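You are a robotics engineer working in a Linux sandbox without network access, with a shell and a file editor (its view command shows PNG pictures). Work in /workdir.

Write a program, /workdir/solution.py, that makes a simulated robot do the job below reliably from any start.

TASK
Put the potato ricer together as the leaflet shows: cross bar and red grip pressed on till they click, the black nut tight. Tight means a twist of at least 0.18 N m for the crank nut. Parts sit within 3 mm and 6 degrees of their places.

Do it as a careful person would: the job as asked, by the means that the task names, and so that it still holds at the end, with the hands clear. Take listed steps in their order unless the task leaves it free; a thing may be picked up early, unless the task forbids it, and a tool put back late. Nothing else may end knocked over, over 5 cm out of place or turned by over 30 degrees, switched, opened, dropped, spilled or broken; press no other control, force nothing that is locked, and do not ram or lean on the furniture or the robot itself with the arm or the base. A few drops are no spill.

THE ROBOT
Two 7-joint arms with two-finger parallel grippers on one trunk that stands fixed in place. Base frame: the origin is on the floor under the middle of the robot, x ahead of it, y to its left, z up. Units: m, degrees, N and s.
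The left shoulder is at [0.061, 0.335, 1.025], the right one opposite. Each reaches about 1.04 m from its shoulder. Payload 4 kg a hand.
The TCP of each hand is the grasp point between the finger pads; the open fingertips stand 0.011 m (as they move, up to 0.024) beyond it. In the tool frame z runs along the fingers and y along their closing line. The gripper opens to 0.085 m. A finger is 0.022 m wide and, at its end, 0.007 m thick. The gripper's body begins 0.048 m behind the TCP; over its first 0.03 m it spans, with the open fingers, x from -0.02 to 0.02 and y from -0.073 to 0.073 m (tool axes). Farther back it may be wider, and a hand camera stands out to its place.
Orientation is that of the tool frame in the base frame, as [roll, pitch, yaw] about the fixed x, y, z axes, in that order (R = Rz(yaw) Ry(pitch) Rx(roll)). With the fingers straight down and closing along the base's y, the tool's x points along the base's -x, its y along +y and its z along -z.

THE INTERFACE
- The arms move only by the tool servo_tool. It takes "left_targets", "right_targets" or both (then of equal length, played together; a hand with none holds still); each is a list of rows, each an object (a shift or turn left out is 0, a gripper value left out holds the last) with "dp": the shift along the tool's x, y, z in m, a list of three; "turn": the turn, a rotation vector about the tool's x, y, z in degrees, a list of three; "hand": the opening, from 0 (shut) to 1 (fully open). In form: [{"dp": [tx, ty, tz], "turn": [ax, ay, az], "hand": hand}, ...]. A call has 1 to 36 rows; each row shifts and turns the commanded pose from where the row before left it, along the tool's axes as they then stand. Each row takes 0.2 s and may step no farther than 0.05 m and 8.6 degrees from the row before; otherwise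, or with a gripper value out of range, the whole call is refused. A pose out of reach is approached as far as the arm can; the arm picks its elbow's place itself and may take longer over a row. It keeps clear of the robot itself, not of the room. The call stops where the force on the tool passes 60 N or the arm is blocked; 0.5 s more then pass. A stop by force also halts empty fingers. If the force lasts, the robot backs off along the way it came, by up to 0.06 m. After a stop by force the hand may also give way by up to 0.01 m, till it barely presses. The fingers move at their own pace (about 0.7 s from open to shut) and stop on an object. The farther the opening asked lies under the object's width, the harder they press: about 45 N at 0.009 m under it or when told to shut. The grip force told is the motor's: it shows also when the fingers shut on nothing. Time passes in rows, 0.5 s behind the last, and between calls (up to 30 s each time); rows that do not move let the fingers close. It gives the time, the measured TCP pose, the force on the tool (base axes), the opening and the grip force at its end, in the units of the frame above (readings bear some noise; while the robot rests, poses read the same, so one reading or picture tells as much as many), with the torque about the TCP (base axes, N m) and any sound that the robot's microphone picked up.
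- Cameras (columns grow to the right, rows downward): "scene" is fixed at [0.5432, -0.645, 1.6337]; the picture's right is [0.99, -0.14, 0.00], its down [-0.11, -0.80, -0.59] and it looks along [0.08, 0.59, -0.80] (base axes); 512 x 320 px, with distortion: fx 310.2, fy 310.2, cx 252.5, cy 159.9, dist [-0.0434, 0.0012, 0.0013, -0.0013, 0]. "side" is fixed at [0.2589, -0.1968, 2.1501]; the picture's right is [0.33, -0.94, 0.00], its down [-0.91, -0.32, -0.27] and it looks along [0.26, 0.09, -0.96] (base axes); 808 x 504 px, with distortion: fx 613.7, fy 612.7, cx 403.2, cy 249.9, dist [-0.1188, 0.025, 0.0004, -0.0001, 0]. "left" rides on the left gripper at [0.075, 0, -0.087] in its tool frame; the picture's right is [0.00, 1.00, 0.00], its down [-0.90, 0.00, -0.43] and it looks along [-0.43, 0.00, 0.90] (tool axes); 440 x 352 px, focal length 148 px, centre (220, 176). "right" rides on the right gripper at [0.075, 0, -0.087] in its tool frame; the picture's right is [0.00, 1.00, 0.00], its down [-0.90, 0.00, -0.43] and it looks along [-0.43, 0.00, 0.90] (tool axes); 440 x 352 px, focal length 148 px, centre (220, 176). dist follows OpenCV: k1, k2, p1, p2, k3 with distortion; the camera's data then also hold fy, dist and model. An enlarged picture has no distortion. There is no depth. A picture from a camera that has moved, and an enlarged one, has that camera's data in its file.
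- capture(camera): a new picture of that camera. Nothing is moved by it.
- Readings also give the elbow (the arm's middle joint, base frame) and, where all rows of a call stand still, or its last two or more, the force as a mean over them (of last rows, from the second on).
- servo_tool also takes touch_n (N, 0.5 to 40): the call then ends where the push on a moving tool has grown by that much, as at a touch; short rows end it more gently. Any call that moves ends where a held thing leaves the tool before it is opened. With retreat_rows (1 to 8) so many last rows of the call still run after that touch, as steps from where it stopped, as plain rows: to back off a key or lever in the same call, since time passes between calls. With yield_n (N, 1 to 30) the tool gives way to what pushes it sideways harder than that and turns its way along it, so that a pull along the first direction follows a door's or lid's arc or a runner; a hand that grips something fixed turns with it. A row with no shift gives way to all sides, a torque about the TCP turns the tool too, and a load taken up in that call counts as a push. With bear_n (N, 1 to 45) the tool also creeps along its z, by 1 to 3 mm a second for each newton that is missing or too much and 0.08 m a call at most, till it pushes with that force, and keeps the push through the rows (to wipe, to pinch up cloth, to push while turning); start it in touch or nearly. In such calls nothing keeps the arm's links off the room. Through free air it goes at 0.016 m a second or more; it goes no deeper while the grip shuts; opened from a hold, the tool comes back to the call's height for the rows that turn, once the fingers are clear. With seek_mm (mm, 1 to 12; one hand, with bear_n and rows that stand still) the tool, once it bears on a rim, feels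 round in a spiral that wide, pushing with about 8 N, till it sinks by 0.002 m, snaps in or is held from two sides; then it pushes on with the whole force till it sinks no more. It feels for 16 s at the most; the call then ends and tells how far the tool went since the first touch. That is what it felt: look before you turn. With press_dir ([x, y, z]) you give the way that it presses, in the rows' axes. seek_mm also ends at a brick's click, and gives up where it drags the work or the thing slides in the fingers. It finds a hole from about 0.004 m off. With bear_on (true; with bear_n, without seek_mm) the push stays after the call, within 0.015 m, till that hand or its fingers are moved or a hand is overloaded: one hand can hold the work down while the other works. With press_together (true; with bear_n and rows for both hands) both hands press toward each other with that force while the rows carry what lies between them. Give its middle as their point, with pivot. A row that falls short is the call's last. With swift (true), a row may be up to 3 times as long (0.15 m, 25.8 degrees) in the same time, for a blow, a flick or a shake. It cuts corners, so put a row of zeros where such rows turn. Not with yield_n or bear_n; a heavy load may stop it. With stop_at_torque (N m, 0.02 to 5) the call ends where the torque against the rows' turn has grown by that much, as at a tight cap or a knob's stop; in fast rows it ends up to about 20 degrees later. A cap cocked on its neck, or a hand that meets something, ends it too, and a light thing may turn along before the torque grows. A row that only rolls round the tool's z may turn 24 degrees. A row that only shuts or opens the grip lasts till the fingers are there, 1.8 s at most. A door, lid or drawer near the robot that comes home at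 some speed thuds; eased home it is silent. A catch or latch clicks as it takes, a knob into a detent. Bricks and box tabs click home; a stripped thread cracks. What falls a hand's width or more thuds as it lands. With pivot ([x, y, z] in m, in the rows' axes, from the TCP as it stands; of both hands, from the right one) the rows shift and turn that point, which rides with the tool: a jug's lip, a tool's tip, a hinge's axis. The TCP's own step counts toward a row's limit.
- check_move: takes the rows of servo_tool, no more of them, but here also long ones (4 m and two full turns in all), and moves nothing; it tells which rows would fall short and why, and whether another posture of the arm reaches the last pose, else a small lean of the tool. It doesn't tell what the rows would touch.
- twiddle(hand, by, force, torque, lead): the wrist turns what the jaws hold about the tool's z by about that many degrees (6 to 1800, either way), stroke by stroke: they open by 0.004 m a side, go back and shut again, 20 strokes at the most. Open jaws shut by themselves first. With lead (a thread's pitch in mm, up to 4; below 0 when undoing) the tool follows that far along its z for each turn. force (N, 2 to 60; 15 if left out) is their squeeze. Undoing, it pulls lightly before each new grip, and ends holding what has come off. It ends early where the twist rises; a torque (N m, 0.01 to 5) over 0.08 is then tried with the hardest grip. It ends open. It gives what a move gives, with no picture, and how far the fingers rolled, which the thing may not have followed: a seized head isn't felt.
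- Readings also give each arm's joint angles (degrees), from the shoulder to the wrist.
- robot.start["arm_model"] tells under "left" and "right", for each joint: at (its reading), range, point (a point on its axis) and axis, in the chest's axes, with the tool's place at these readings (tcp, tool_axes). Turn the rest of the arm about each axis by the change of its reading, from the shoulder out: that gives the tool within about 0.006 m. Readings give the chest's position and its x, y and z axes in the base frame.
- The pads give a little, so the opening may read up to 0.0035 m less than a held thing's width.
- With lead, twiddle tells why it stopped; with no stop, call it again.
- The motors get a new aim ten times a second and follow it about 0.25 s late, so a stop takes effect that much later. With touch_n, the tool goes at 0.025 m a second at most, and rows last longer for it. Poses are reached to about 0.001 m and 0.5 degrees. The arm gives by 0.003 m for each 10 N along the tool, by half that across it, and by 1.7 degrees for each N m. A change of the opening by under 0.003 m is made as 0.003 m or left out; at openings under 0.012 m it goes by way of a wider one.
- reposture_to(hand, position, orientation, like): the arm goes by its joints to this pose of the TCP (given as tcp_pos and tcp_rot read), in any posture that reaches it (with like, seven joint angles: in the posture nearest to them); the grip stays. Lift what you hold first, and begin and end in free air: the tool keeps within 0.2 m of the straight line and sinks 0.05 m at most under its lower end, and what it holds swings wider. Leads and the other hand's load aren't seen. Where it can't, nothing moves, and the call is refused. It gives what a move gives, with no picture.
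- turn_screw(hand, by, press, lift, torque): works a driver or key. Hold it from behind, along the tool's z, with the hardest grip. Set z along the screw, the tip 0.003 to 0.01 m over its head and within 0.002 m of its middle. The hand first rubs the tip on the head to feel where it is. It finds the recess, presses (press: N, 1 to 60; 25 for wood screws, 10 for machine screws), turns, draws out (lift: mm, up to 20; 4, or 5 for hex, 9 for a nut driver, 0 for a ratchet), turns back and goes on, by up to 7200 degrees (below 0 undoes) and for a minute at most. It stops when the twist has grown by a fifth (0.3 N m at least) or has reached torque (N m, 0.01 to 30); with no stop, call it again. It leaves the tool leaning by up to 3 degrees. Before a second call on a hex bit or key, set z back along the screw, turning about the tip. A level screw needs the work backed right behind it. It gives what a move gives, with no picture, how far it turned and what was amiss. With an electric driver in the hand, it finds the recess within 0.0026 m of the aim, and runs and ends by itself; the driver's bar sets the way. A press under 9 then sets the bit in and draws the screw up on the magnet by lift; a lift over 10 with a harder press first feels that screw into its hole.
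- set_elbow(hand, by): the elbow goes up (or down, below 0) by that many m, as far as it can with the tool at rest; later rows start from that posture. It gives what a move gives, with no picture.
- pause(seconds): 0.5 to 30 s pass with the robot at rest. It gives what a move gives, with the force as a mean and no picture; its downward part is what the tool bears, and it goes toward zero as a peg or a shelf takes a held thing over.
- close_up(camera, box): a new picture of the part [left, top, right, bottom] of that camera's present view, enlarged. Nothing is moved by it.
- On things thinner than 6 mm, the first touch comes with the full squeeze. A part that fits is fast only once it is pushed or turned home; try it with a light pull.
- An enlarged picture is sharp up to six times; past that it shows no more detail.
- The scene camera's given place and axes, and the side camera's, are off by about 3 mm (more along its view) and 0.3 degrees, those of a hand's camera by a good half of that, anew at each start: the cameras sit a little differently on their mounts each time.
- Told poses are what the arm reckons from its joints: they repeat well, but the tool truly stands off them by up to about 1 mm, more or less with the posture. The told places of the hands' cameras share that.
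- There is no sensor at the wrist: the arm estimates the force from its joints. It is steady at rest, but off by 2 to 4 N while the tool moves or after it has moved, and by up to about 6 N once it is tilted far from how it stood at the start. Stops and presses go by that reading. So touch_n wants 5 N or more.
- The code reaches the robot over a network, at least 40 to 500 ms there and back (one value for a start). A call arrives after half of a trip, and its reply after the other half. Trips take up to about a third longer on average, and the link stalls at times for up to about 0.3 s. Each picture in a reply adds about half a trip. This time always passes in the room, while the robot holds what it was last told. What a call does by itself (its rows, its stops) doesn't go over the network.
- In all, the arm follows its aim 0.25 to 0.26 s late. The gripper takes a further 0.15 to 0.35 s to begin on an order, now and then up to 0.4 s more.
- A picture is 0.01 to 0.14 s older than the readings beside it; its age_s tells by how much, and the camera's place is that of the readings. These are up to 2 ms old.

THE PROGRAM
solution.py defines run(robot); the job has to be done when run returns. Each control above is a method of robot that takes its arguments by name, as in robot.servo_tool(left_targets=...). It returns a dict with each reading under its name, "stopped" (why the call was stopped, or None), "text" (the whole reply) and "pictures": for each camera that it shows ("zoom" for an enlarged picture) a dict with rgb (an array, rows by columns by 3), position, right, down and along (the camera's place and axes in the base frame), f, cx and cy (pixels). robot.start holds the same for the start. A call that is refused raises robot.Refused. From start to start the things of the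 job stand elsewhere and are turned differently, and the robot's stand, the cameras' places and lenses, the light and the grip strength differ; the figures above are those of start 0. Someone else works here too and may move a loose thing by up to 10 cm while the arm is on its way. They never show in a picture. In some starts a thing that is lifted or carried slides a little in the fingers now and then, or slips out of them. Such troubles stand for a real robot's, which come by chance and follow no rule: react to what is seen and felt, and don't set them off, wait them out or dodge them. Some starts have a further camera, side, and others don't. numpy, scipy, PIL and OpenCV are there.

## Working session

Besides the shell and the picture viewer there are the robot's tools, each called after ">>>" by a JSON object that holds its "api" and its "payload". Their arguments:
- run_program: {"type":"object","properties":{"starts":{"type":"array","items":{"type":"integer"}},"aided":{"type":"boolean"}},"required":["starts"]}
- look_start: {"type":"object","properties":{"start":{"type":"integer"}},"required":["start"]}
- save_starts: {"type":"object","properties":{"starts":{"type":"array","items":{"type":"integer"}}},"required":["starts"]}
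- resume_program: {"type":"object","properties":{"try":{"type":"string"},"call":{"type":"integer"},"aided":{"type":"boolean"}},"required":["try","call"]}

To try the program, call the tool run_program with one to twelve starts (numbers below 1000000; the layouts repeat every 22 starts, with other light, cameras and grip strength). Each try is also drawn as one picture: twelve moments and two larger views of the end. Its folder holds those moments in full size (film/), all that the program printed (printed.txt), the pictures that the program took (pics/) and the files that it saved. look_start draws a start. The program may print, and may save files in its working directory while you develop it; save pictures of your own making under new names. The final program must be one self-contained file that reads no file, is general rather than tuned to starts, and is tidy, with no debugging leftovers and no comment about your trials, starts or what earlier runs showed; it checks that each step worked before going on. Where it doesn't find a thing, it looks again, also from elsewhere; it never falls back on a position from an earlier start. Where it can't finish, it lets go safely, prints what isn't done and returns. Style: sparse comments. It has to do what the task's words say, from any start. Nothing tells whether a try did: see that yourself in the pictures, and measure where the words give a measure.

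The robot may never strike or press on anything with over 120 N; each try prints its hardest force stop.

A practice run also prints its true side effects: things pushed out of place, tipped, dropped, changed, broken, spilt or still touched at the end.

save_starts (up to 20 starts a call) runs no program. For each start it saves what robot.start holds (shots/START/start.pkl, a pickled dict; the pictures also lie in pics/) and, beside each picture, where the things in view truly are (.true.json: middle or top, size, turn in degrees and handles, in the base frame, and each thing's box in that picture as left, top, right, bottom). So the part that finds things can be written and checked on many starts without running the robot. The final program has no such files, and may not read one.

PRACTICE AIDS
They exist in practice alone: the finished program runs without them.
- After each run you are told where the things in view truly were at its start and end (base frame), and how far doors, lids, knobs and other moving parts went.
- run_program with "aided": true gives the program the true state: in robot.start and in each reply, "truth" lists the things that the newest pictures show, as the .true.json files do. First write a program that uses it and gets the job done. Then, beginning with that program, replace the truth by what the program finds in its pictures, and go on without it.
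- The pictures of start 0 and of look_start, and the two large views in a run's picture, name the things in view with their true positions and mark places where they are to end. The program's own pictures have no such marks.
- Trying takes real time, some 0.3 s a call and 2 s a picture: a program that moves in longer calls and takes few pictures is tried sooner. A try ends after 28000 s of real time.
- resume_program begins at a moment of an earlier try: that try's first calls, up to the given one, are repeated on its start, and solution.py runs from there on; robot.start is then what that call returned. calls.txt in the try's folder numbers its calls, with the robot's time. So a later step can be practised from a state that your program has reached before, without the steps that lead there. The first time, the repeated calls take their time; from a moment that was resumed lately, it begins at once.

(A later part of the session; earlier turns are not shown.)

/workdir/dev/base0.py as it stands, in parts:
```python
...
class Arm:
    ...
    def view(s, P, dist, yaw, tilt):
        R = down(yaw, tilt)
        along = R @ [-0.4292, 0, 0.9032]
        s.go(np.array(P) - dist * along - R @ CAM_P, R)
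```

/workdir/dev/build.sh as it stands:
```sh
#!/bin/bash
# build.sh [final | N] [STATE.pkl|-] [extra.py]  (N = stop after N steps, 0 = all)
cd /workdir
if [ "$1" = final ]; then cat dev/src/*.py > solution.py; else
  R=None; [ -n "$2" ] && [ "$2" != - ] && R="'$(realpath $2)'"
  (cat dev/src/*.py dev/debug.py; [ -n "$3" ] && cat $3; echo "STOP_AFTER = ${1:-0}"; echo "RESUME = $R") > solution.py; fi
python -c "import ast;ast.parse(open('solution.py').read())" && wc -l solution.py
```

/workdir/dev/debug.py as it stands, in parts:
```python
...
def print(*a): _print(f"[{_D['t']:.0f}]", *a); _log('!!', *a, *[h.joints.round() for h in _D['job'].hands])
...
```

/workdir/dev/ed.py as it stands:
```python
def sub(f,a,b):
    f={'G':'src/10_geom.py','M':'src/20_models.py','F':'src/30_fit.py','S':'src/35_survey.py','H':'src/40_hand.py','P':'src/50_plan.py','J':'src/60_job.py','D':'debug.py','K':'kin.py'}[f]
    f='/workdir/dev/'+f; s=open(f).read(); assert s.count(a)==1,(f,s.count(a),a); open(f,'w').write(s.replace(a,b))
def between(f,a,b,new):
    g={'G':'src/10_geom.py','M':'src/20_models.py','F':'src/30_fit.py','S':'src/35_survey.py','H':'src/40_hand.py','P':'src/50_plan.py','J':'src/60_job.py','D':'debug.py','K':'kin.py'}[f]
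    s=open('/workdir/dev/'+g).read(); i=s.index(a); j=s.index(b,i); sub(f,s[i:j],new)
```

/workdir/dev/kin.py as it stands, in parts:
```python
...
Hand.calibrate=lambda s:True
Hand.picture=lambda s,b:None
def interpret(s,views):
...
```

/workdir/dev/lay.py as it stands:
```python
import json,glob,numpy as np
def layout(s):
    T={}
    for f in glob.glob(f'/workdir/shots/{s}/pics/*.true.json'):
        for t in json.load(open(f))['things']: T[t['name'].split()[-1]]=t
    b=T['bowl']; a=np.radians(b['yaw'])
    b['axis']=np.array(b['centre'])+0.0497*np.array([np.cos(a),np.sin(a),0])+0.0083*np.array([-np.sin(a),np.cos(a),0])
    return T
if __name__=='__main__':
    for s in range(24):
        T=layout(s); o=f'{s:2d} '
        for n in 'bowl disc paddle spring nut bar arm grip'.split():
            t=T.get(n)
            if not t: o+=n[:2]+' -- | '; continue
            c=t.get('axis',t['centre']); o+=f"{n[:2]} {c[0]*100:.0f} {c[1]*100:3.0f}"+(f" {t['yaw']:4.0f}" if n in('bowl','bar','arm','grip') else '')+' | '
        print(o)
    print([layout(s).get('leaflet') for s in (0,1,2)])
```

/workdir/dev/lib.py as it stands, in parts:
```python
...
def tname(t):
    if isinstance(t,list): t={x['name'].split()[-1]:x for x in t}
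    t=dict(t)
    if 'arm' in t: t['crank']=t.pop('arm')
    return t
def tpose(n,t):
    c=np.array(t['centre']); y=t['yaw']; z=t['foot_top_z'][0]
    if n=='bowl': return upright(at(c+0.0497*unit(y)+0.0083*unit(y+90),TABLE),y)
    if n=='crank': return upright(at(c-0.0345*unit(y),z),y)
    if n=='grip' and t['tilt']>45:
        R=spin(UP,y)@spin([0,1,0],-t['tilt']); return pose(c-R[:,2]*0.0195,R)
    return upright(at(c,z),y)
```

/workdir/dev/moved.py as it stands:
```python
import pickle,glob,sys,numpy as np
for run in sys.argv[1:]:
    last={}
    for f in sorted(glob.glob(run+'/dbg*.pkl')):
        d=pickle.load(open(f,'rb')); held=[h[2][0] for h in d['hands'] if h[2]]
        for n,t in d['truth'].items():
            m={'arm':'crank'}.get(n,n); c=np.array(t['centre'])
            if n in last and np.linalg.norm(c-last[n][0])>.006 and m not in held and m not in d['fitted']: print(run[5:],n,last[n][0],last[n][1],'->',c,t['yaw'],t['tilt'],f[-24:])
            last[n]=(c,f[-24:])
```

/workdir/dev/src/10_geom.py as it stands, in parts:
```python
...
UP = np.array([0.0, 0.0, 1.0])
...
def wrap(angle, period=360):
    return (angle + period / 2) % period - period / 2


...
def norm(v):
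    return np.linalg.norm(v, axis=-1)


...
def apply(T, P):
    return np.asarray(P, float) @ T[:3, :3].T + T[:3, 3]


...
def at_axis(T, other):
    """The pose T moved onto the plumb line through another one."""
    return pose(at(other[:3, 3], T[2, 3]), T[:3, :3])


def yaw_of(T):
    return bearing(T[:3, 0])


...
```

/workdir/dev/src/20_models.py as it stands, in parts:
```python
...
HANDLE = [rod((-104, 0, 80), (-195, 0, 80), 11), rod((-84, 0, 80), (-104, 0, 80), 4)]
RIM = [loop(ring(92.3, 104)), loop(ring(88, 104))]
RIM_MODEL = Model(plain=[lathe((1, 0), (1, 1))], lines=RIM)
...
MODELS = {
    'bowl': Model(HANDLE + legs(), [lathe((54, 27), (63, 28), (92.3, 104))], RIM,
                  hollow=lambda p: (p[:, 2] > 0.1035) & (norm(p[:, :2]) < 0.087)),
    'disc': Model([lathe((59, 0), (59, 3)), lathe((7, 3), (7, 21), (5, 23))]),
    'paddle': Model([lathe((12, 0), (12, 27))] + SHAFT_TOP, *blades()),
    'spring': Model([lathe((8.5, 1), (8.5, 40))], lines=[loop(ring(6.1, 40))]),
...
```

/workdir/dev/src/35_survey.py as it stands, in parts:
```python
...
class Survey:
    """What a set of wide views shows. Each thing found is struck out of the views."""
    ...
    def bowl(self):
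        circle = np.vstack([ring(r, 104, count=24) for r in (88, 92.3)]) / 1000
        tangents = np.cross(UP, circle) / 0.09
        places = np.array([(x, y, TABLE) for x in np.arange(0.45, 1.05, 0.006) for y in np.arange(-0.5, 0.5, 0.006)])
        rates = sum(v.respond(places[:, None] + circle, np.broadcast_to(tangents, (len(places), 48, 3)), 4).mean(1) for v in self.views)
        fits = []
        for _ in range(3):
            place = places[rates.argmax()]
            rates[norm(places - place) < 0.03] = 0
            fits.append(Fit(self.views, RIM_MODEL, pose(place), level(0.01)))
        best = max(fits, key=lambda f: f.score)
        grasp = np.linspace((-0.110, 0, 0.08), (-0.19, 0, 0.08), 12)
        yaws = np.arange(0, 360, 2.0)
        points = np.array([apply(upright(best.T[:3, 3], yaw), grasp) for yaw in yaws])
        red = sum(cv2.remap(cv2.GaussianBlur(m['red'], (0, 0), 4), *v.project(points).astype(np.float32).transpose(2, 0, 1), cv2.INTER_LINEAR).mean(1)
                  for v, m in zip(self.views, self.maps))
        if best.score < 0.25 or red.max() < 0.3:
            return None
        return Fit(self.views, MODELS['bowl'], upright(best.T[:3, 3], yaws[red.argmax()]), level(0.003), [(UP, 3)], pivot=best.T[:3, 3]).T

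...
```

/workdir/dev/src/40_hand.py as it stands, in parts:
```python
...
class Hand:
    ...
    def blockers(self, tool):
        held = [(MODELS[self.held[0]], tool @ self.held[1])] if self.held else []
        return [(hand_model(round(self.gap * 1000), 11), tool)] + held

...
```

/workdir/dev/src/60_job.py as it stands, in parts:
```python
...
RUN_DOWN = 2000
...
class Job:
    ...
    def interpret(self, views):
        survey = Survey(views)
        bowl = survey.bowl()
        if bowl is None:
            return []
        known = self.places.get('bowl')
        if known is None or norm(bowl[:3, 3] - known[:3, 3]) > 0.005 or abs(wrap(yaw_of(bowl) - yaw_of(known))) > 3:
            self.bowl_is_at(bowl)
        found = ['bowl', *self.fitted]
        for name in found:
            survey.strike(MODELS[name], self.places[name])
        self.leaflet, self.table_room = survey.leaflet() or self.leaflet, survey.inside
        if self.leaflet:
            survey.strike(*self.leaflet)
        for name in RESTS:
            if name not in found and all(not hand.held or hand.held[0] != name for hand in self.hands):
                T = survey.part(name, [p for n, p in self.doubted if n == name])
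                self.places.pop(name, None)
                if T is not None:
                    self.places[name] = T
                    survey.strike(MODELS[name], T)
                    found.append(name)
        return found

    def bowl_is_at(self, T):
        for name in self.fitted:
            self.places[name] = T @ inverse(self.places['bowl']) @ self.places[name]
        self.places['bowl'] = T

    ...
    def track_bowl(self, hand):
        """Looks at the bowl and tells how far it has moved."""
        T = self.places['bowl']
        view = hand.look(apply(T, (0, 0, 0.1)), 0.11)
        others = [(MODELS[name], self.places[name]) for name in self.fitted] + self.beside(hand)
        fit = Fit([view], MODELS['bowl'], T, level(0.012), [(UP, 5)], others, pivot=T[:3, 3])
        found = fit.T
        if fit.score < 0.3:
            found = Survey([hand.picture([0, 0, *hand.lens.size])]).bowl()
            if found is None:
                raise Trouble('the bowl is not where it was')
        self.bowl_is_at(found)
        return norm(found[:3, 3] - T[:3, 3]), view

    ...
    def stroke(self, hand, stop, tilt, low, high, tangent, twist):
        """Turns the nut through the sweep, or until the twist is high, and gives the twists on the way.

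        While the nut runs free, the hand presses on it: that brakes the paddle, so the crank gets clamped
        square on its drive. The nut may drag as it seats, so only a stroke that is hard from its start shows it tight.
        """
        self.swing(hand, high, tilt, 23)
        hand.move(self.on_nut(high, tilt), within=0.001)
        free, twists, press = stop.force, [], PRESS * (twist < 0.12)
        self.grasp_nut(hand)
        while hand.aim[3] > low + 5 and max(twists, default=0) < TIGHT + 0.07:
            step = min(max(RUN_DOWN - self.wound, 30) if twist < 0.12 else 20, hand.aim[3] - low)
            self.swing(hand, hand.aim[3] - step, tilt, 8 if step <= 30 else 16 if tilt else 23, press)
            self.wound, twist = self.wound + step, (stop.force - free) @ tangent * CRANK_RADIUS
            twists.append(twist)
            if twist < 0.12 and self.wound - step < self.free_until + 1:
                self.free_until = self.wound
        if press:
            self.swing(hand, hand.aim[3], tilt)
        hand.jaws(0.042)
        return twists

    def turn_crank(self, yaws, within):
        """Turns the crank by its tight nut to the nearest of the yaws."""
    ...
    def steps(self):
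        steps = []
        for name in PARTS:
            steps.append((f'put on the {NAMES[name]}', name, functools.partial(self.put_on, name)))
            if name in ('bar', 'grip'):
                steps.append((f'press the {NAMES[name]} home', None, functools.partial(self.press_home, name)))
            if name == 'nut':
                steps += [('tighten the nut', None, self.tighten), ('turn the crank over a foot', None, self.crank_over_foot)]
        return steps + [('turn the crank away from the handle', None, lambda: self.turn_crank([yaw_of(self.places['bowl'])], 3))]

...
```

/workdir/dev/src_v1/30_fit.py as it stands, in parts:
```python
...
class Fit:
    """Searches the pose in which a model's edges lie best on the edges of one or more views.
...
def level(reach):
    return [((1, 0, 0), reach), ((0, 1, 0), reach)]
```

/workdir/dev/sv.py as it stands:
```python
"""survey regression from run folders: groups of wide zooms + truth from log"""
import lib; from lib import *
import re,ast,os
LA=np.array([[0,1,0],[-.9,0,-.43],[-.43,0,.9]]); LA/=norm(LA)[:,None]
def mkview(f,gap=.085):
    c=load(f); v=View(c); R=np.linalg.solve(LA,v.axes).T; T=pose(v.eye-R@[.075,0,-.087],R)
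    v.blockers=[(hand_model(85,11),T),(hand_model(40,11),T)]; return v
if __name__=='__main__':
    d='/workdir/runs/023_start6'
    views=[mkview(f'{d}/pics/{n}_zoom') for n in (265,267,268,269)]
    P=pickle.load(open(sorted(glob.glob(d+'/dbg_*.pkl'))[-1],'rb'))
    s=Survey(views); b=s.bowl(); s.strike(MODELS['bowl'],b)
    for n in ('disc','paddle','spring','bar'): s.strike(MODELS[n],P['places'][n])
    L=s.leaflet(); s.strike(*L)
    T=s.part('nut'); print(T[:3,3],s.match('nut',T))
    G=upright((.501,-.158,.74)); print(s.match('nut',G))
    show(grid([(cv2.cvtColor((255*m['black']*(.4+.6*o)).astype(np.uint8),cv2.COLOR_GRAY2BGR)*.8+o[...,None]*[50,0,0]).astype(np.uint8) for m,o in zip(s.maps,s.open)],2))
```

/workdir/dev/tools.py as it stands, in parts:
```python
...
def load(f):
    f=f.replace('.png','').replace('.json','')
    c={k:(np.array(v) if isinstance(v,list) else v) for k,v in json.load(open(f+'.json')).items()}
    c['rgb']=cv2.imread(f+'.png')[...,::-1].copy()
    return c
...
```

```bash
cd /workdir/dev; cat > e_tmp.py <<'E'
import lib; from lib import *
from sv import mkview
S=pickle.load(open('svset.pkl','rb')); o=[]
for i,e in enumerate(S):
    t=tname(e['truth']); views=[mkview(f) for f in e['files']]
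    for v in views: v.blockers=v.blockers[:1]
    s=Survey(views); b=s.bowl(); Q=tpose('bowl',t['bowl'])
    o.append((round(wrap(yaw_of(b)-yaw_of(Q)),1), round(norm((b-Q)[:2,3])*1000,1)))
print([tuple(float(x) for x in k) for k in o])
E
time python e_tmp.py; python moved.py ../runs/02[6-9]_* | cut -c1-170
```

```text
[(-0.2, 4.3), (-0.4, 7.0), (-0.3, 6.7), (-0.2, 3.4), (-0.2, 2.9), (-0.6, 1.8), (0.5, 1.1), (0.5, 1.2), (0.4, 1.3), (0.9, 1.9), (-3.8, 4.2), (0.7, 1.7), (0.1, 3.0), (-0.2, 2.4), (-0.2, 1.8), (-0.2, 1.8), (-0.2, 1.7), (0.1, 1.4), (-1.8, 8.5), (0.1, 2.5), (-0.2, 2.3), (0.6, 1.2), (0.7, 0.6), (0.8, 0.7), (0.8, 0.7), (0.7, 0.7), (0.7, 0.7), (0.3, 0.9), (0.8, 1.7), (0.7, 1.9), (0.9, 2.1), (0.9, 1.9), (0.8, 1.7), (0.8, 1.5), (0.9, 2.4), (-0.2, 1.5), (-0.1, 1.7), (0.1, 1.6), (0.1, 1.7), (-0.1, 1.6)]
ns/026_start19 grip [0.56  0.12  0.779] 19/dbg_046_held_grip.pkl -> [0.561 0.12  0.759] 58.0 0 19/dbg_047_insp_grip.pkl
ns/026_start22 bar [0.621 0.14  0.767] t22/dbg_022_held_bar.pkl -> [0.621 0.14  0.752] 30.0 0 t22/dbg_023_insp_bar.pkl
ns/026_start22 grip [0.62  0.321 0.779] 22/dbg_049_held_grip.pkl -> [0.62  0.32  0.759] -76.0 0 22/dbg_050_insp_grip.pkl
ns/026_start22 grip [0.62 0.32 0.76] 22/dbg_051_held_grip.pkl -> [0.727 0.185 0.753] 50.0 85 2/dbg_052_ident_grip.pkl
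ns/026_start22 grip [0.56  0.099 0.779] 22/dbg_055_held_grip.pkl -> [0.56  0.1   0.759] 60.0 0 22/dbg_056_insp_grip.pkl
ns/026_start30 grip [0.559 0.1   0.773] 30/dbg_045_held_grip.pkl -> [0.561 0.102 0.753] 64.0 85 30/dbg_046_insp_grip.pkl
ns/026_start30 grip [0.56  0.119 0.78 ] 30/dbg_048_held_grip.pkl -> [0.56  0.119 0.759] 104.0 0 30/dbg_049_insp_grip.pkl
ns/026_start33 grip [0.62  0.32  0.773] 33/dbg_044_held_grip.pkl -> [0.62  0.317 0.753] -109.0 85 33/dbg_045_insp_grip.pkl
ns/026_start33 grip [ 0.56  -0.099  0.78 ] 33/dbg_047_held_grip.pkl -> [ 0.56  -0.1    0.759] 180.0 0 33/dbg_048_insp_grip.pkl
ns/027_start12 grip [0.621 0.32  0.773] 12/dbg_046_held_grip.pkl -> [0.62  0.324 0.753] 109.0 85 12/dbg_047_insp_grip.pkl
ns/027_start12 grip [ 0.562 -0.12   0.779] 12/dbg_049_held_grip.pkl -> [ 0.561 -0.121  0.759] 135.0 0 12/dbg_050_insp_grip.pkl
ns/027_start14 grip [0.621 0.34  0.779] 14/dbg_047_held_grip.pkl -> [0.621 0.341 0.759] 75.0 0 14/dbg_048_insp_grip.pkl
ns/027_start15 bowl [ 0.711 -0.01   0.792] t15/dbg_023_held_bar.pkl -> [ 0.702 -0.012  0.792] 179.0 0 t15/dbg_024_held_bar.pkl
ns/027_start15 grip [0.641 0.379 0.779] 15/dbg_046_held_grip.pkl -> [0.64  0.379 0.759] 165.0 0 15/dbg_047_insp_grip.pkl
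ns/027_start17 disc [ 0.63  -0.144  0.751] 7/dbg_004_ident_disc.pkl -> [ 0.576 -0.185  0.751] -121.0 0 17/dbg_005_insp_disc.pkl
ns/027_start17 grip [0.64 0.44 0.78] 17/dbg_050_held_grip.pkl -> [0.641 0.44  0.759] -155.0 0 17/dbg_051_insp_grip.pkl
ns/028_start21 grip [0.559 0.102 0.777] 21/dbg_049_held_grip.pkl -> [0.559 0.102 0.759] 43.0 0 21/dbg_050_insp_grip.pkl
ns/028_start23 disc [ 0.606 -0.132  0.751] 3/dbg_001_ident_disc.pkl -> [ 0.57  -0.167  0.751] -82.0 0 23/dbg_002_insp_disc.pkl
ns/028_start23 grip [0.621 0.338 0.779] 23/dbg_046_held_grip.pkl -> [0.622 0.339 0.759] 75.0 0 23/dbg_047_insp_grip.pkl
ns/028_start25 bar [0.635 0.277 0.752] t25/dbg_024_held_bar.pkl -> [0.639 0.162 0.752] -12.0 0 25/dbg_025_ident_bar.pkl
ns/028_start25 bowl [ 0.676 -0.048  0.792] t25/dbg_029_held_bar.pkl -> [ 0.67  -0.045  0.792] 87.0 0 t25/dbg_030_held_bar.pkl
ns/028_start25 grip [0.831 0.119 0.753] 5/dbg_047_ident_grip.pkl -> [0.914 0.107 0.753] -79.0 85 25/dbg_048_insp_grip.pkl
ns/028_start25 grip [0.559 0.139 0.778] 25/dbg_052_held_grip.pkl -> [0.561 0.14  0.759] 29.0 0 25/dbg_053_insp_grip.pkl
ns/028_start27 grip [0.56  0.1   0.779] 27/dbg_046_held_grip.pkl -> [0.56  0.1   0.759] 180.0 0 27/dbg_047_insp_grip.pkl
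ns/029_start26 nut [ 0.717 -0.162  0.749] 26/dbg_031_ident_nut.pkl -> [ 0.71  -0.231  0.749] 159.0 0 /dbg_032_NOident_nut.pkl
ns/029_start26 grip [ 0.622 -0.341  0.774] 26/dbg_049_held_grip.pkl -> [ 0.624 -0.338  0.753] 64.0 85 26/dbg_050_insp_grip.pkl
ns/029_start26 grip [ 0.601 -0.321  0.78 ] 26/dbg_052_held_grip.pkl -> [ 0.6   -0.321  0.759] 135.0 0 26/dbg_053_insp_grip.pkl
ns/029_start38 bar [ 0.643 -0.318  0.773] t38/dbg_025_held_bar.pkl -> [ 0.643 -0.319  0.752] -30.0 0 t38/dbg_026_insp_bar.pkl
ns/029_start38 arm [0.721 0.395 0.754] 8/dbg_033_held_crank.pkl -> [0.717 0.384 0.754] 67.0 0 /dbg_034_ident_crank.pkl
ns/029_start38 grip [0.741 0.222 0.78 ] 38/dbg_058_held_grip.pkl -> [0.741 0.222 0.759] 166.0 0 38/dbg_059_insp_grip.pkl
ns/029_start42 bar [0.621 0.499 0.772] t42/dbg_022_held_bar.pkl -> [0.622 0.5   0.752] 0.0 0 t42/dbg_023_insp_bar.pkl
ns/029_start42 grip [0.619 0.319 0.774] 42/dbg_049_held_grip.pkl -> [0.619 0.323 0.753] 108.0 85 42/dbg_050_insp_grip.pkl
ns/029_start42 grip [0.6  0.32 0.78] 42/dbg_052_held_grip.pkl -> [0.6   0.32  0.759] -165.0 0 42/dbg_053_insp_grip.pkl
ns/029_start43 grip [0.559 0.1   0.779] 43/dbg_050_held_grip.pkl -> [0.56  0.1   0.759] 50.0 0 43/dbg_051_insp_grip.pkl
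real	0m29.207s
user	0m28.437s
sys	0m1.122s
```

```bash
cd /workdir/dev; cat src/10_geom.py; cat src/50_plan.py
```

```text
"""Puts the potato ricer together with two arms, guided by the hand cameras and by touch."""
import contextlib
import functools
import itertools
from collections import namedtuple

import cv2
import numpy as np
from scipy.spatial import ConvexHull, cKDTree
from scipy.spatial.transform import Rotation

TABLE = 0.74
UP = np.array([0.0, 0.0, 1.0])


# ---------------------------------------------------------------- geometry

def unit(angle):
    return np.array([np.cos(np.radians(angle)), np.sin(np.radians(angle)), 0.0])


def wrap(angle, period=360):
    return (angle + period / 2) % period - period / 2


def bearing(v):
    return np.degrees(np.arctan2(v[1], v[0]))


def norm(v):
    return np.linalg.norm(v, axis=-1)


def at(p, z):
    return np.array([p[0], p[1], z])


def spin(axis, angle):
    return Rotation.from_rotvec(np.asarray(axis, float) * angle, degrees=True).as_matrix()


def pose(p=(0, 0, 0), R=np.eye(3)):
    T = np.eye(4)
    T[:3, :3], T[:3, 3] = R, p
    return T


def upright(p, yaw=0.0):
    return pose(p, spin(UP, yaw))


def inverse(T):
    return pose(-T[:3, :3].T @ T[:3, 3], T[:3, :3].T)


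def apply(T, P):
    return np.asarray(P, float) @ T[:3, :3].T + T[:3, 3]


def shifted(T, d):
    return pose(T[:3, 3] + d, T[:3, :3])


def turned(T, centre, axis, angle):
    R = spin(axis, angle)
    return pose(centre + R @ (T[:3, 3] - centre), R @ T[:3, :3])


def at_axis(T, other):
    """The pose T moved onto the plumb line through another one."""
    return pose(at(other[:3, 3], T[2, 3]), T[:3, :3])


def yaw_of(T):
    return bearing(T[:3, 0])


def lean_of(T):
    return np.degrees(np.arccos(np.clip(T[2, 2], -1, 1)))


def lies(T):
    return bool(lean_of(T) > 20)


def apart(A, B):
    """The distance and the angle between two poses."""
    return norm(A[:3, 3] - B[:3, 3]), np.degrees(Rotation.from_matrix(A[:3, :3] @ B[:3, :3].T).magnitude())


def tool_axes(heading, tilt=0.0, roll=0.0):
    """Fingers down with the camera toward heading; a positive tilt swings the fingers that way."""
    return Rotation.from_euler('ZYX', [heading, -tilt, 180 + roll], degrees=True).as_matrix()


def tool_angles(R, near):
    heading, pitch, roll = Rotation.from_matrix(R).as_euler('ZYX', degrees=True)
    return np.array([near + wrap(heading - near), -pitch, wrap(roll - 180)])


# ---------------------------------------------------------------- planning

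# width: across the grasp; floor: height of the fingertips on the part; waist: where it is taken if it lies;
# seat: height of its base when on; entry: where that first meets the assembly; slack: if it stops no higher
# than this over its seat, it isn't caught; period: of its yaw, 0 if round.
Part = namedtuple('Part', 'width floor waist seat entry slack period')
PARTS = {
    'disc': Part(0.014, 0.0050, None, 0.770, 0.780, 0.0028, 0),
    'paddle': Part(0.010, 0.0460, 0.072, 0.773, 0.793, 0.0045, 180),
    'spring': Part(0.017, 0.0210, 0.025, 0.801, 0.882, 0.0060, 0),
    'bar': Part(0.022, 0.0040, None, 0.834, 0.871, 0.0050, 180),
    'crank': Part(0.022, 0.0022, None, 0.859, 0.882, 0.0040, 360),
    'nut': Part(0.029, 0.0030, 0.010, 0.877, 0.882, 0.0028, 0),
    'grip': Part(0.028, 0.0160, 0.025, 0.865, 0.887, 0.0060, 0),
}
TIGHT_NUT = 0.871
CRANK_RADIUS = 0.072
TILTS = (0, 10, 20, 30, 40, -10, -20, -30, -40)
HEADINGS = np.arange(-180, 180, 15)
ROOM = 0.012
SPREAD = 0.016

Grasp = namedtuple('Grasp', 'tool width exact')
Move = namedtuple('Move', 'cost hand grasp goal approach slide')


def pinch(point, floor, heading, tilt, width, roll=0, corner=0.006):
    """The tool pose whose pads reach down to floor along the plumb line through point."""
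    R, tip = tool_axes(heading, tilt, roll), finger_reach(width)
    contact = R @ [-corner * np.clip(tilt / (25 if corner < 0.008 else 5), -1, 1), 0, tip - 0.011 + corner]
    depth = np.abs(R[2]) @ [0.011, (width + SPREAD) / 2 + 0.006, tip]
    return pose(at(point - contact, floor + depth), R)


def holds(name, T, awkward):
    """Where a part can be taken: (point, floor, heading, width, extra cost); None marks a grasp fit for assembly."""
    part, base, yaw = PARTS[name], T[:3, 3], yaw_of(T)
    if lies(T):
        along, corners, found = bearing(T[:3, 2]), apply(T, MODELS[name].corners), []
        for shift, twist in itertools.product(*[(0, -0.006, 0.006), (0, -8, 8)] if awkward else [(0,), (0,)]):
            point = apply(T, (0, 0, part.waist + shift))
            floor = max(point[2] - (0.005 if name == 'nut' else 0.012), TABLE + 0.002)
            found += [(point, floor, along + twist + a, part.width, abs(twist) / 8 + abs(shift) * 100) for a in (0, 180)]
        for a in range(15, 166, 5 if awkward else 15) if name == 'grip' else ():
            across = corners @ unit(along + a + 90)
            point = (corners[across.argmin()] + corners[across.argmax()]) / 2
            found += [(point, TABLE + 0.002, along + a + b, np.ptp(across), 2) for b in (0, 180)]
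        return found
    floor, headings = base[2] + part.floor, range(0, 360, 5) if awkward else HEADINGS
    found = [(base, floor, heading, part.width, None) for heading in ((yaw, yaw + 180) if name in ('bar', 'crank') else headings)]
    if name == 'crank':
        found += [(apply(T, (CRANK_RADIUS, 0, 0)), base[2] + 0.009, heading, 0.008, 1.5) for heading in headings]
    if name == 'bar':
        found += [(apply(T, (x, 0, 0)), floor, yaw + a, part.width, abs(x) / 0.04)
                  for x in (-0.075, -0.05, -0.025, 0.025, 0.05, 0.075) for a in (0, 180)]
        found += [(base, base[2] + 0.016, heading, part.width, 1.5) for heading in headings]
    return found


def grasps(name, T, awkward=False):
    """Grasps with a cost for each. The awkward ones lean sideways too; they only serve to fetch a part."""
    tilts = range(-45, 71, 5) if awkward else TILTS + (45, 52, 60) * lies(T)
    rolls = (0, -8, 8, -15, 15) if awkward else (0,)
    return [(Grasp(pinch(point, floor, heading, tilt, width, roll), width, extra is None and not roll),
             (tilt / 30) ** 2 + 0.3 * (tilt < 0) + (extra or 0) + 0.3 * abs(roll))
            for point, floor, heading, width, extra in holds(name, T, awkward) for tilt in tilts for roll in rolls]


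def crowding(room):
    return np.inf if room < 0.003 else 4 * (1 - min(room / ROOM, 1)) ** 2


def cheapest(*moves):
    return min(filter(None, moves), key=lambda move: move.cost, default=None)


class Obstacles:
    def __init__(self, things, keep=None):
        self.points = np.vstack([apply(T, model.skin) for model, T in things] + [[(0, 0, 0)]])
        if keep:
            self.points = self.points[keep(self.points)]
        self.known = {}

    def tree(self):
        return cKDTree(self.points)

    def room(self, tool, gap):
        """The least distance between the gripper and anything; the pads may come nearer to the table."""
        key = np.round(np.r_[tool[:3].ravel(), gap] * 1000).astype(int).tobytes()
            boxes = hand_boxes(gap)
            lowest = tool[2, 3] + np.minimum(*(boxes * tool[2, :3]).transpose(1, 0, 2)).sum(1) - TABLE
            local = (self.points - tool[:3, 3]) @ tool[:3, :3]
            local = local[(np.abs(local[:, 0] - 0.022) < 0.105) & (np.abs(local[:, 1]) < 0.1) & (local[:, 2] < 0.05)]
            outside = np.maximum(np.maximum(boxes[:, None, 0] - local, local - boxes[:, None, 1]), 0)
            self.known[key] = min(np.sqrt((outside ** 2).sum(-1).min(initial=0.025 ** 2)), lowest[:4].min() + 0.010, lowest[4:].min())

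    def part_room(self, name, T):
        skin = MODELS[name].skin
        return min(self.tree.query(apply(T, skin[::1 + len(skin) // 700]), distance_upper_bound=0.03)[0].min(), 0.03)

    def room_along(self, tool, gap, shift):
        steps = np.linspace(0, 1, 2 + int(norm(shift) / 0.02))
        return min(self.room(shifted(tool, s * shift), gap) for s in steps)


def way_out(name, T, obstacles):
    """The level shifts after which a part can be lifted straight up, shortest first."""
    def clear_above(shift):
        return all(obstacles.part_room(name, shifted(T, shift + UP * z)) > min(0.008, z / 3) for z in np.arange(0.004, 0.12, 0.008))

    if clear_above(np.zeros(3)):
        return [np.zeros(3)]
    found, now = [], min(obstacles.part_room(name, T) - 0.001, 0.004)
    for angle in yaw_of(T) + np.arange(0, 360, 30):
        for length in np.arange(0.01, 0.22, 0.01):
            if obstacles.part_room(name, shifted(T, length * unit(angle) + 0.002 * UP)) < now:
                break
            if clear_above((length - 0.01) * unit(angle)):
                found.append(length * unit(angle))
                break
    return sorted(found, key=norm) or [np.zeros(3)]


class Planner:
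    """Chooses hand, grasp and goal for one part, with the other things as they stand."""

    def __init__(self, hands, name, things, seats, barred):
        self.hands, self.name, self.seats, self.barred = hands, name, seats, barred
        self.around = Obstacles(things)
        axis = seats[0][0][:2, 3]
        self.at_seat = Obstacles(things, lambda p: norm(p[:, :2] - axis) > 0.0135)

    def taking(self, hand, T, grasp, slides):
        """The cost of getting at a grasp and away with the part, the way in and the way out."""
        tool, gap, best = grasp.tool, grasp.width + SPREAD, (np.inf, None, None)
        if self.around.room(tool, gap) < 0.003:
            return best
        height = apply(T, MODELS[self.name].corners)[:, 2].max() + finger_reach(gap) + 0.02 - tool[2, 3]
        for slide in slides[:4]:
            out = min(self.around.room_along(tool, grasp.width, slide), self.around.room_along(shifted(tool, slide), grasp.width, 0.1 * UP))
            out = crowding(out) + 10 * norm(slide) + hand.strain(shifted(tool, slide + 0.03 * UP))
            for approach in (UP * height, tool[:3, 2] * height / tool[2, 2]):
                cost = out + crowding(self.around.room_along(tool, gap, approach)) + hand.strain(shifted(tool, approach))
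                if cost < best[0] - 0.5:
                    best = (cost, approach, slide)
        return best

    def best(self, T, goals, seating=False, awkward=False):
        """The cheapest move of the part from T to one of the goals, which are (pose, cost)."""
        options = [g for g in grasps(self.name, T, awkward) if g[0].exact or not seating]
        if not options or not goals:
            return None
        tools = np.array([g.tool for g, _ in options])
        ends = np.array([G for G, _ in goals])[None] @ (inverse(T) @ tools)[:, None]
        lift = PARTS[self.name].entry + 0.012 - goals[0][0][2, 3] if seating else 0.03
        raised = ends.copy()
        raised[..., 2, 3] += lift
        costs = np.array([c for _, c in options])[:, None] + np.array([c for _, c in goals])
        costs = np.where((ends[..., 2, 2] < (-0.3 if awkward else -0.45)) & (np.abs(ends[..., 2, 1] - tools[:, None, 2, 1]) < 0.1), costs + 3 * (1 + ends[..., 2, 2]) ** 2, np.inf)
        costs = np.array([costs + 2 * h.strain(tools)[:, None] + (2 if seating else 1) * h.strain(raised) for h in self.hands])
        there, slides = self.at_seat if seating else self.around, way_out(self.name, T, self.around)
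        best = Move(np.inf, *[None] * 5)
        for h, g in zip(*np.unravel_index(np.argsort(costs.min(2), axis=None), costs.shape[:2])):
            hand, grasp = self.hands[h], options[g][0]
            if not costs[h, g].min() < best.cost:
                break
            if any(hand is other and np.abs(grasp.tool - tool).max() < 0.1 for other, tool in self.barred):
                continue
            extra, approach, slide = self.taking(hand, T, grasp, slides)
            for k in np.argsort(costs[h, g]):
                cost = costs[h, g, k] + max(extra - 2 * hand.strain(grasp.tool), 0)
                if not cost < best.cost:
                    break
                cost += crowding(there.room_along(ends[g, k], grasp.width + 0.012, lift * UP))
                if cost < best.cost:
                    best = Move(cost, hand, grasp, goals[k][0], approach, slide)
        return best if best.hand else None

    def spots(self, table_room, near):
        """A few free places on the table that are handy for either arm or for both."""
        need = MODELS[self.name].radius + 0.025
        places = np.array([(x, y, TABLE + 0.01) for x in np.arange(0.50, 0.78, 0.02) for y in np.arange(-0.56, 0.57, 0.02)])
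        flat = cKDTree(self.around.points[self.around.points[:, 2] < 0.95, :2])
        room = np.minimum(flat.query(places[:, :2])[0], table_room(places) - 0.01) - need
        found = []
        for wish in (near, (0.62, 0.33), (0.62, -0.33), (0.55, 0.1), (0.55, -0.1)):
            costs = norm(places[:, :2] - wish[:2]) + 2 * np.maximum(0.03 - room, 0) + 9 * (room < -0.01)
            if costs.min() < 9 and all(norm(places[costs.argmin()] - p) > 0.05 for p in found):
                found.append(places[costs.argmin()])
        return [at(p, 0) for p in found]

    def plan(self, T, table_room):
        """The next move: onto the assembly if that is easy, else to a handier pose on the table."""
        direct = None if lies(T) else self.best(T, self.seats, seating=True)
        if direct and direct.cost < 7:
            return direct, True
        spots, standing, stages = self.spots(table_room, T[:3, 3]), resting(self.name, STANDING), []
        for spot in spots:
            onward = None
            for yaw in HEADINGS:
                G = upright(spot, yaw) @ standing
                if onward is None or PARTS[self.name].period and yaw % 30 == 0:
                    onward = self.best(G, self.seats, seating=True) or False
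                if onward and (yaw % 30 == 0 or not PARTS[self.name].period):
                    stages.append((G, 5 + onward.cost + norm((spot - T[:3, 3])[:2])))
        staged = self.best(T, stages)
        if lies(T) and (staged is None or staged.cost > 14):
            lying, turns = resting(self.name, spin(UP, -yaw_of(T)) @ T[:3, :3]), []
            for spot, yaw in itertools.product(spots, range(0, 360, 45)):
                G = upright(spot, yaw) @ lying
                onward = self.best(G, stages)
                if onward:
                    turns.append((G, 5 + onward.cost + norm((spot - T[:3, 3])[:2])))
            staged, stages = cheapest(staged, self.best(T, turns)), turns
        if staged is None or staged.cost > 20:
            staged = cheapest(staged, self.best(T, stages, awkward=True))
        if direct and (staged is None or direct.cost < staged.cost):
            return direct, True
        if staged is None:
            raise Trouble(f'no hand can get at the {NAMES[self.name]}')
        return staged, False
```

```bash
cd /workdir/dev; cat > e_tmp.py <<'E'
from ed import *
sub('J',"""        known = self.places.get('bowl')
        if known is None or norm(bowl[:3, 3] - known[:3, 3]) > 0.005 or abs(wrap(yaw_of(bowl) - yaw_of(known))) > 3:
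            self.bowl_is_at(bowl)
""","""        known = self.places.get('bowl', bowl)
        self.bowl_is_at(at_axis(bowl, known) if norm(bowl[:3, 3] - known[:3, 3]) < 0.005 else bowl)
""")
sub('J',"""        fit = Fit([view], MODELS['bowl'], T, level(0.012), [(UP, 5)], others, pivot=T[:3, 3])
""","""        handle_shows = view.shows(apply(T, HANDLE_LINE), others).mean() > 0.4
        fit = Fit([view], MODELS['bowl'], T, level(0.012), [(UP, 5)] * bool(handle_shows), others, pivot=T[:3, 3])
""")
sub('J',"""        return steps + [('turn the crank away from the handle', None, lambda: self.turn_crank([yaw_of(self.places['bowl'])], 3))]""",
"""        return steps + [('turn the crank away from the handle', 'bowl', lambda: self.turn_crank([yaw_of(self.places['bowl'])], 2))]""")
sub('M',"""RIM = [loop""","""HANDLE_LINE = np.linspace((-0.110, 0, 0.08), (-0.19, 0, 0.08), 12)
RIM = [loop""")
sub('S',"""        grasp = np.linspace((-0.110, 0, 0.08), (-0.19, 0, 0.08), 12)
""","")
sub('S',"yaw), grasp) for","yaw), HANDLE_LINE) for")
sub('K',"""Hand.picture=lambda s,b:None""","""class FV:
    def shows(s,p,o=()): return np.ones(len(p),bool)
Hand.picture=lambda s,b:FV()""")
E
python e_tmp.py; (python kin.py 0 1 2 3 4 5 6 7 8 9 10 > /tmp/k1.txt 2>&1 & python kin.py 11 12 13 14 15 16 17 18 19 20 21 > /tmp/k2.txt 2>&1; wait); cat /tmp/k1.txt /tmp/k2.txt
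```

```text
 0 |di r10:1 |pa r10:0 |sp r10:0 |ba l10:8s r10:1 |cr l20:2 |nu r10:0 [r0 200] |gr l40:17 l-20:7 l10:0 |bo || room 11 press L0.730 t356 cpu7
 1 |di l10:0 |pa r10:1 |sp r20:0 |ba l-0:1 |cr l10:0 |nu r20:0 [l0 210] |gr l40:8 l20:0 |bo || room 11 press L0.710 t310 cpu3
 2 |di r-0:0 |pa r10:0 |sp r10:0 |ba l40:6 |cr l20:3 |nu r-0:0 [r7 260] |gr l-0:14 l-20:7 l10:0 |bo || room 11 press L0.723 t329 cpu5
 3 |di r10:1 |pa r10:0 |sp r10:0 |ba l20:2 |cr l10:1 |nu r10:0 [l0 200] |gr l20:14 l40:7 l10:0 |bo || room 11 press L0.732 t319 cpu6
 4 |di r10:1 |pa r10:0 |sp r10:0 |ba r20:1 |cr l10:0 |nu r10:0 [l0 200] |gr r65:26 r-20:7 r-0:0 |bo || room 3 grip L0.731 t341 cpu10
 5 |di r-0:0 |pa r10:0 |sp r10:0 |ba l20:1 |cr l20:1 |nu r40:4 [r7 240] |gr l-30:8 l20:0 |bo || room 11 press L0.722 t312 cpu3
 6 |di r10:0 |pa r10:0 |sp r20:0 |ba l-0:8s l10:1 |cr l10:0 |nu l10:0 [l0 210] |gr l30:16 r-20:7 l-0:0 |bo || room 6 grip L0.725 t365 cpu7
 7 |di r-0:0 |pa r10:0 |sp r10:0 |ba l-0:1 |cr l10:1 |nu r30:1 [l0 210] |gr l-0:12 l-20:7 l-0:0 |bo || room 11 press L0.690 t330 cpu5
 8 |di r10:0 |pa r10:0 |sp r20:0 |ba l30:1 |cr l30:2 |nu r20:0 [r7 140] |gr l30:14 l-20:7 r10:0 |bo || room 11 press L0.736 t343 cpu4
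 9 |di l10:1 |pa r20:0 |sp l10:0 |ba l10:1 |cr l10:0 |nu r20:0 [l0 210] |gr l40:7 l-0:0 |bo || room 11 press L0.699 t311 cpu3
10 |di l10:1 |pa r20:1 |sp r20:0 |ba l10:1 |cr l10:0 |nu r20:0 [l0 210] |gr l30:16 r-20:7 l-0:0 |bo || room 11 press L0.714 t343 cpu5
11 |di r20:1 |pa r20:1 |sp r20:0 |ba l20:1 |cr l20:1 |nu r20:0 [l21 140] |gr l10:13 l-20:8 r20:0 |bo || room 11 press L0.726 t313 cpu5
12 |di r10:1 |pa r10:0 |sp r20:1 |ba l10:2 |cr l10:1 |nu r10:0 [l0 210] |gr l10:12 l-20:7 l-0:0 |bo || room 11 press L0.724 t326 cpu5
13 |di l20:1 |pa r20:1 |sp l10:0 |ba l10:2 |cr l10:1 |nu l10:0 [l0 200] |gr l20:13 l-20:7 l-0:0 |bo || room 11 press L0.722 t334 cpu5
14 |di l10:1 |pa r20:1 |sp r20:0 |ba l10:2 |cr l20:0 |nu r20:0 [l0 200] |gr l40:8 l20:0 |bo || room 11 press L0.713 t313 cpu3
15 |di r10:0 |pa r10:0 |sp r10:0 |ba l40:2 |cr l10:0 |nu r10:0 [r0 210] |gr l-20:8 l10:0 |bo || room 11 press L0.716 t303 cpu3
16 |di r-0:0 |pa r10:0 |sp r-0:0 |ba l10:9s l20:1 |cr l10:1 |nu l45:9 l10:0 [r0 210] |gr l-20:9 l10:0 |bo || room 11 press L0.694 t359 cpu7
17 |di r20:1 |pa r20:1 |sp r20:0 |ba l20:3s |cr l10:1 |nu l10:0 [l0 200] |gr l-20:7 l20:0 |bo || room 11 press L0.711 t308 cpu3
18 |di l10:1 |pa r20:1 |sp r20:0 |ba l10:7 |cr l10:1 |nu r20:0 [l7 160] |gr l-20:8 l20:0 |bo || room 11 press L0.729 t312 cpu3
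19 |di l10:1 |pa r20:1 |sp r20:0 |ba l30:3 |cr l10:0 |nu r20:0 [l14 160] |gr l40:8 r20:0 |bo || room 11 press L0.729 t314 cpu3
20 |di r10:0 |pa r10:0 |sp r10:0 |ba l20:8 l20:1 |cr l10:0 |nu r10:0 [l0 200] |gr l10:12 l-20:7 l-0:0 |bo || room 11 press L0.730 t343 cpu6
21 |di r-0:0 |pa r10:0 |sp r-0:0 |ba l30:4 |cr r10:1 |nu r10:0 [r0 210] |gr l40:8 r-0:0 |bo || room 11 press L0.698 t318 cpu4
```

```bash
cd /workdir; for d in runs/02[6-9]_* runs/030_*; do echo "$d: $(grep -h 'stroke wound' $d/log.txt | tail -4 | sed -E 's/.*wound ([0-9]+) (\[[^]]*\]).*/\1\2/' | tr '\n' ' ')"; done | cut -c1-230
```

```text
runs/026_start19: 2208[0.13 0.28 0.42] 2318[0.11 0.19 0.21 0.29 0.35] 2378[0.16 0.28 0.34] 2438[0.31 0.33 0.41] 
runs/026_start22: 2000[0.02] 2200[0.03 0.03 0.02 0.03 0.12 0.29 0.41] 2340[0.14 0.19 0.22 0.27 0.3  0.3  0.36] 2360[0.37] 
runs/026_start30: 2058[0.02 0.07 0.08] 2198[0.05 0.03 0.04 0.18 0.21] 2308[0.12 0.18 0.21 0.26 0.34] 2328[0.34] 
runs/026_start33: 2140[ 0.02  0.03  0.02  0.01 -0.02] 2220[0.12 0.07 0.49] 2300[0.18 0.23 0.31 0.37] 2320[0.44] 
runs/027_start12: 2200[0.03 0.04 0.02 0.01 0.02 0.18 0.38] 2330[0.1  0.19 0.21 0.26 0.33 0.36] 2370[0.21 0.45] 2410[0.32 0.4 ] 
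runs/027_start14: 2339[0.1  0.19 0.23 0.29 0.35] 2399[0.21 0.32 0.41] 2459[0.25 0.32 0.37] 2479[0.33] 
runs/027_start15: 2206[0.02 0.02 0.02 0.01 0.05 0.25 0.4 ] 2336[0.11 0.18 0.2  0.28 0.3  0.34] 2376[0.2  0.49] 2396[0.43] 
runs/027_start17: 2129[0.02 0.   0.01 0.02 0.02 0.01] 2229[0.07 0.22 0.25 0.45] 2379[0.11 0.17 0.2  0.25 0.32 0.25 0.36] 2399[0.4] 
runs/028_start21: 2102[0.03 0.03 0.04 0.03 0.02] 2212[0.03 0.02 0.27 0.41] 2312[0.15 0.18 0.24 0.27 0.33] 2372[0.32 0.27 0.41] 
runs/028_start23: 2279[0.25 0.19 0.25 0.36] 2319[0.22 0.34] 2339[0.44] 2359[0.49] 
runs/028_start25: 2305[0.21 0.27 0.31 0.35] 2345[0.28 0.34] 2365[0.47] 2385[0.45] 
runs/028_start27: 2060[ 0.01 -0.02 -0.01] 2200[0.04 0.02 0.03 0.23 0.39] 2280[0.2  0.24 0.29 0.36] 2320[0.28 0.39] 
runs/029_start26: 2109[0.02 0.02 0.03 0.03 0.02] 2189[0.04 0.13 0.41] 2309[0.17 0.19 0.24 0.27 0.31 0.34] 2329[0.38] 
runs/029_start38: 2300[0.01 0.08 0.14 0.2  0.26 0.3  0.41] 2360[0.24 0.3  0.38] 2400[0.2  0.38] 2420[0.76] 
runs/029_start42: 2006[0.03 0.02] 2186[0.02 0.02 0.01 0.03 0.06 0.35] 2356[0.11 0.14 0.19 0.22 0.28 0.29 0.3  0.36] 2376[0.37] 
runs/029_start43: 2120[0.02 0.02 0.02 0.03 0.01] 2200[0.03 0.24 0.44] 2340[0.05 0.11 0.17 0.22 0.27 0.38] 2380[0.28 0.48] 
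runs/030_start11: 2215[0.14 0.2  0.41] 2295[0.21 0.3  0.3  0.37] 2315[0.38] 2335[0.41] 
runs/030_start27: 2260[0.29 0.31 0.39] 2320[0.3  0.3  0.38] 2400[0.23 0.17 0.32 0.33] 2420[0.38] 
```

```bash
cd /workdir/dev; cat > e_tmp.py <<'E'
from ed import *
sub('J',"PRESS * (twist < 0.12)","PRESS * (twist < 0.2)")
sub('J',"if twist < 0.12 and self.wound - step < self.free_until + 1:","if twist < 0.12 and self.wound - step < max(self.free_until + 1, RUN_DOWN):")
E
python e_tmp.py; cd ..; dev/build.sh 0
```

```text
1939 solution.py
```

>>> {"api": "run_program", "payload": {"starts": [55,28,24,40], "aided": true}}

```text
start 55: the program ran to its end; ended at 830 s after 524 calls; force stops 0; side effects: none; picture: runs/037_start55/film.png
truly, at the start (base frame, m): ricer bowl middle [0.665, 0.005, 0.792], turned 0.0 degrees; sieve disc middle [0.669, -0.185, 0.751], turned -7.0 degrees; pressing paddle middle [0.828, -0.224, 0.794], turned -28.0 degrees; coil spring middle [0.735, -0.367, 0.76], turned -121.0 degrees; crank arm middle [0.759, 0.195, 0.754], turned 137.0 degrees; cross bar middle [0.624, 0.294, 0.752], turned -77.0 degrees; crank nut middle [0.59, -0.33, 0.749], turned -12.0 degrees; crank grip middle [0.777, 0.373, 0.753], turned -172.0 degrees
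truly, at the end (base frame, m): ricer bowl middle [0.626, 0.139, 0.792], turned -21.0 degrees; sieve disc middle [0.675, 0.13, 0.781], turned -12.0 degrees; pressing paddle middle [0.676, 0.129, 0.827], turned 158.0 degrees; coil spring middle [0.676, 0.128, 0.822], turned 86.0 degrees; crank arm middle [0.708, 0.117, 0.872], turned -22.0 degrees; cross bar middle [0.676, 0.129, 0.845], turned -21.0 degrees; crank nut middle [0.677, 0.129, 0.88], turned 40.0 degrees; crank grip middle [0.742, 0.103, 0.883], turned 169.0 degrees
[92] Trying again: the right hand fell short of its pose.
[367] Trying again: the nut slipped out of the right hand.
[826] The potato ricer is put together.
[830] c-p 0 n-p -118 c-b -1 n [0.677 0.129] 0.87 tilt 1 clicks 2 twist 0.59 cpu 49

start 28: the program ran to its end; ended at 894 s after 475 calls; force stops 0; side effects: none; picture: runs/037_start28/film.png
truly, at the start (base frame, m): ricer bowl middle [0.647, 0.047, 0.792], turned -85.0 degrees; sieve disc middle [0.554, -0.347, 0.751], turned -82.0 degrees; pressing paddle middle [0.641, -0.187, 0.794], turned -95.0 degrees; coil spring middle [0.794, -0.28, 0.76], turned -151.0 degrees; crank arm middle [0.7, 0.326, 0.754], turned 172.0 degrees; cross bar middle [0.58, 0.143, 0.752], turned -97.0 degrees; crank nut middle [0.501, -0.158, 0.749], turned -42.0 degrees; crank grip middle [0.821, 0.075, 0.753], turned -98.0 degrees
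truly, at the end (base frame, m): ricer bowl middle [0.642, 0.046, 0.792], turned -85.0 degrees; sieve disc middle [0.656, -0.002, 0.781], turned -48.0 degrees; pressing paddle middle [0.655, -0.003, 0.827], turned 96.0 degrees; coil spring middle [0.655, -0.003, 0.822], turned 4.0 degrees; crank arm middle [0.659, -0.037, 0.872], turned -85.0 degrees; cross bar middle [0.655, -0.003, 0.845], turned -85.0 degrees; crank nut middle [0.655, -0.004, 0.88], turned -55.0 degrees; crank grip middle [0.662, -0.074, 0.883], turned 149.0 degrees
[889] The potato ricer is put together.
[894] c-p -1 n-p -151 c-b 0 n [ 0.655 -0.004] 0.87 tilt 1 clicks 2 twist 0.48 cpu 44

start 24: the program ran to its end; ended at 691 s after 434 calls; force stops 0; side effects: none; picture: runs/037_start24/film.png
truly, at the start (base frame, m): ricer bowl middle [0.644, -0.028, 0.792], turned -95.0 degrees; sieve disc middle [0.572, -0.27, 0.751], turned -80.0 degrees; pressing paddle middle [0.761, -0.343, 0.794], turned 1.0 degrees; coil spring middle [0.521, -0.392, 0.76], turned -176.0 degrees; crank arm middle [0.752, 0.244, 0.754], turned 89.0 degrees; cross bar middle [0.815, 0.063, 0.752], turned 104.0 degrees; crank nut middle [0.681, -0.525, 0.749], turned 154.0 degrees; crank grip middle [0.648, 0.179, 0.753], turned -172.0 degrees
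truly, at the end (base frame, m): ricer bowl middle [0.642, -0.029, 0.792], turned -95.0 degrees; sieve disc middle [0.646, -0.078, 0.781], turned -66.0 degrees; pressing paddle middle [0.647, -0.079, 0.827], turned 84.0 degrees; coil spring middle [0.647, -0.08, 0.822], turned -27.0 degrees; crank arm middle [0.644, -0.113, 0.872], turned -96.0 degrees; cross bar middle [0.646, -0.079, 0.845], turned 84.0 degrees; crank nut middle [0.647, -0.08, 0.88], turned 143.0 degrees; crank grip middle [0.64, -0.149, 0.883], turned 49.0 degrees
[686] The potato ricer is put together.
[691] c-p 0 n-p 59 c-b -1 n [ 0.647 -0.08 ] 0.87 tilt 1 clicks 2 twist 0.37 cpu 42

start 40: the program ran to its end; ended at 824 s after 481 calls; force stops 0; side effects: none; picture: runs/037_start40/film.png
truly, at the start (base frame, m): ricer bowl middle [0.71, 0.097, 0.792], turned -110.0 degrees; sieve disc middle [0.565, -0.185, 0.751], turned 89.0 degrees; pressing paddle middle [0.834, -0.19, 0.794], turned 102.0 degrees; coil spring middle [0.728, -0.189, 0.76], turned 64.0 degrees; crank arm middle [0.698, 0.37, 0.754], turned 71.0 degrees; cross bar middle [0.606, 0.389, 0.752], turned -105.0 degrees; crank nut middle [0.682, -0.337, 0.749], turned -80.0 degrees; crank grip middle [0.522, 0.186, 0.753], turned -134.0 degrees
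truly, at the end (base frame, m): ricer bowl middle [0.71, 0.097, 0.792], turned -110.0 degrees; sieve disc middle [0.701, 0.048, 0.781], turned 104.0 degrees; pressing paddle middle [0.701, 0.047, 0.827], turned 68.0 degrees; coil spring middle [0.701, 0.047, 0.822], turned -10.0 degrees; crank arm middle [0.689, 0.014, 0.872], turned -111.0 degrees; cross bar middle [0.701, 0.047, 0.845], turned 70.0 degrees; crank nut middle [0.7, 0.046, 0.88], turned 46.0 degrees; crank grip middle [0.676, -0.019, 0.883], turned 118.0 degrees
[819] The potato ricer is put together.
[823] c-p 1 n-p -22 c-b -1 n [0.7   0.046] 0.87 tilt 1 clicks 2 twist 0.34 cpu 36
```

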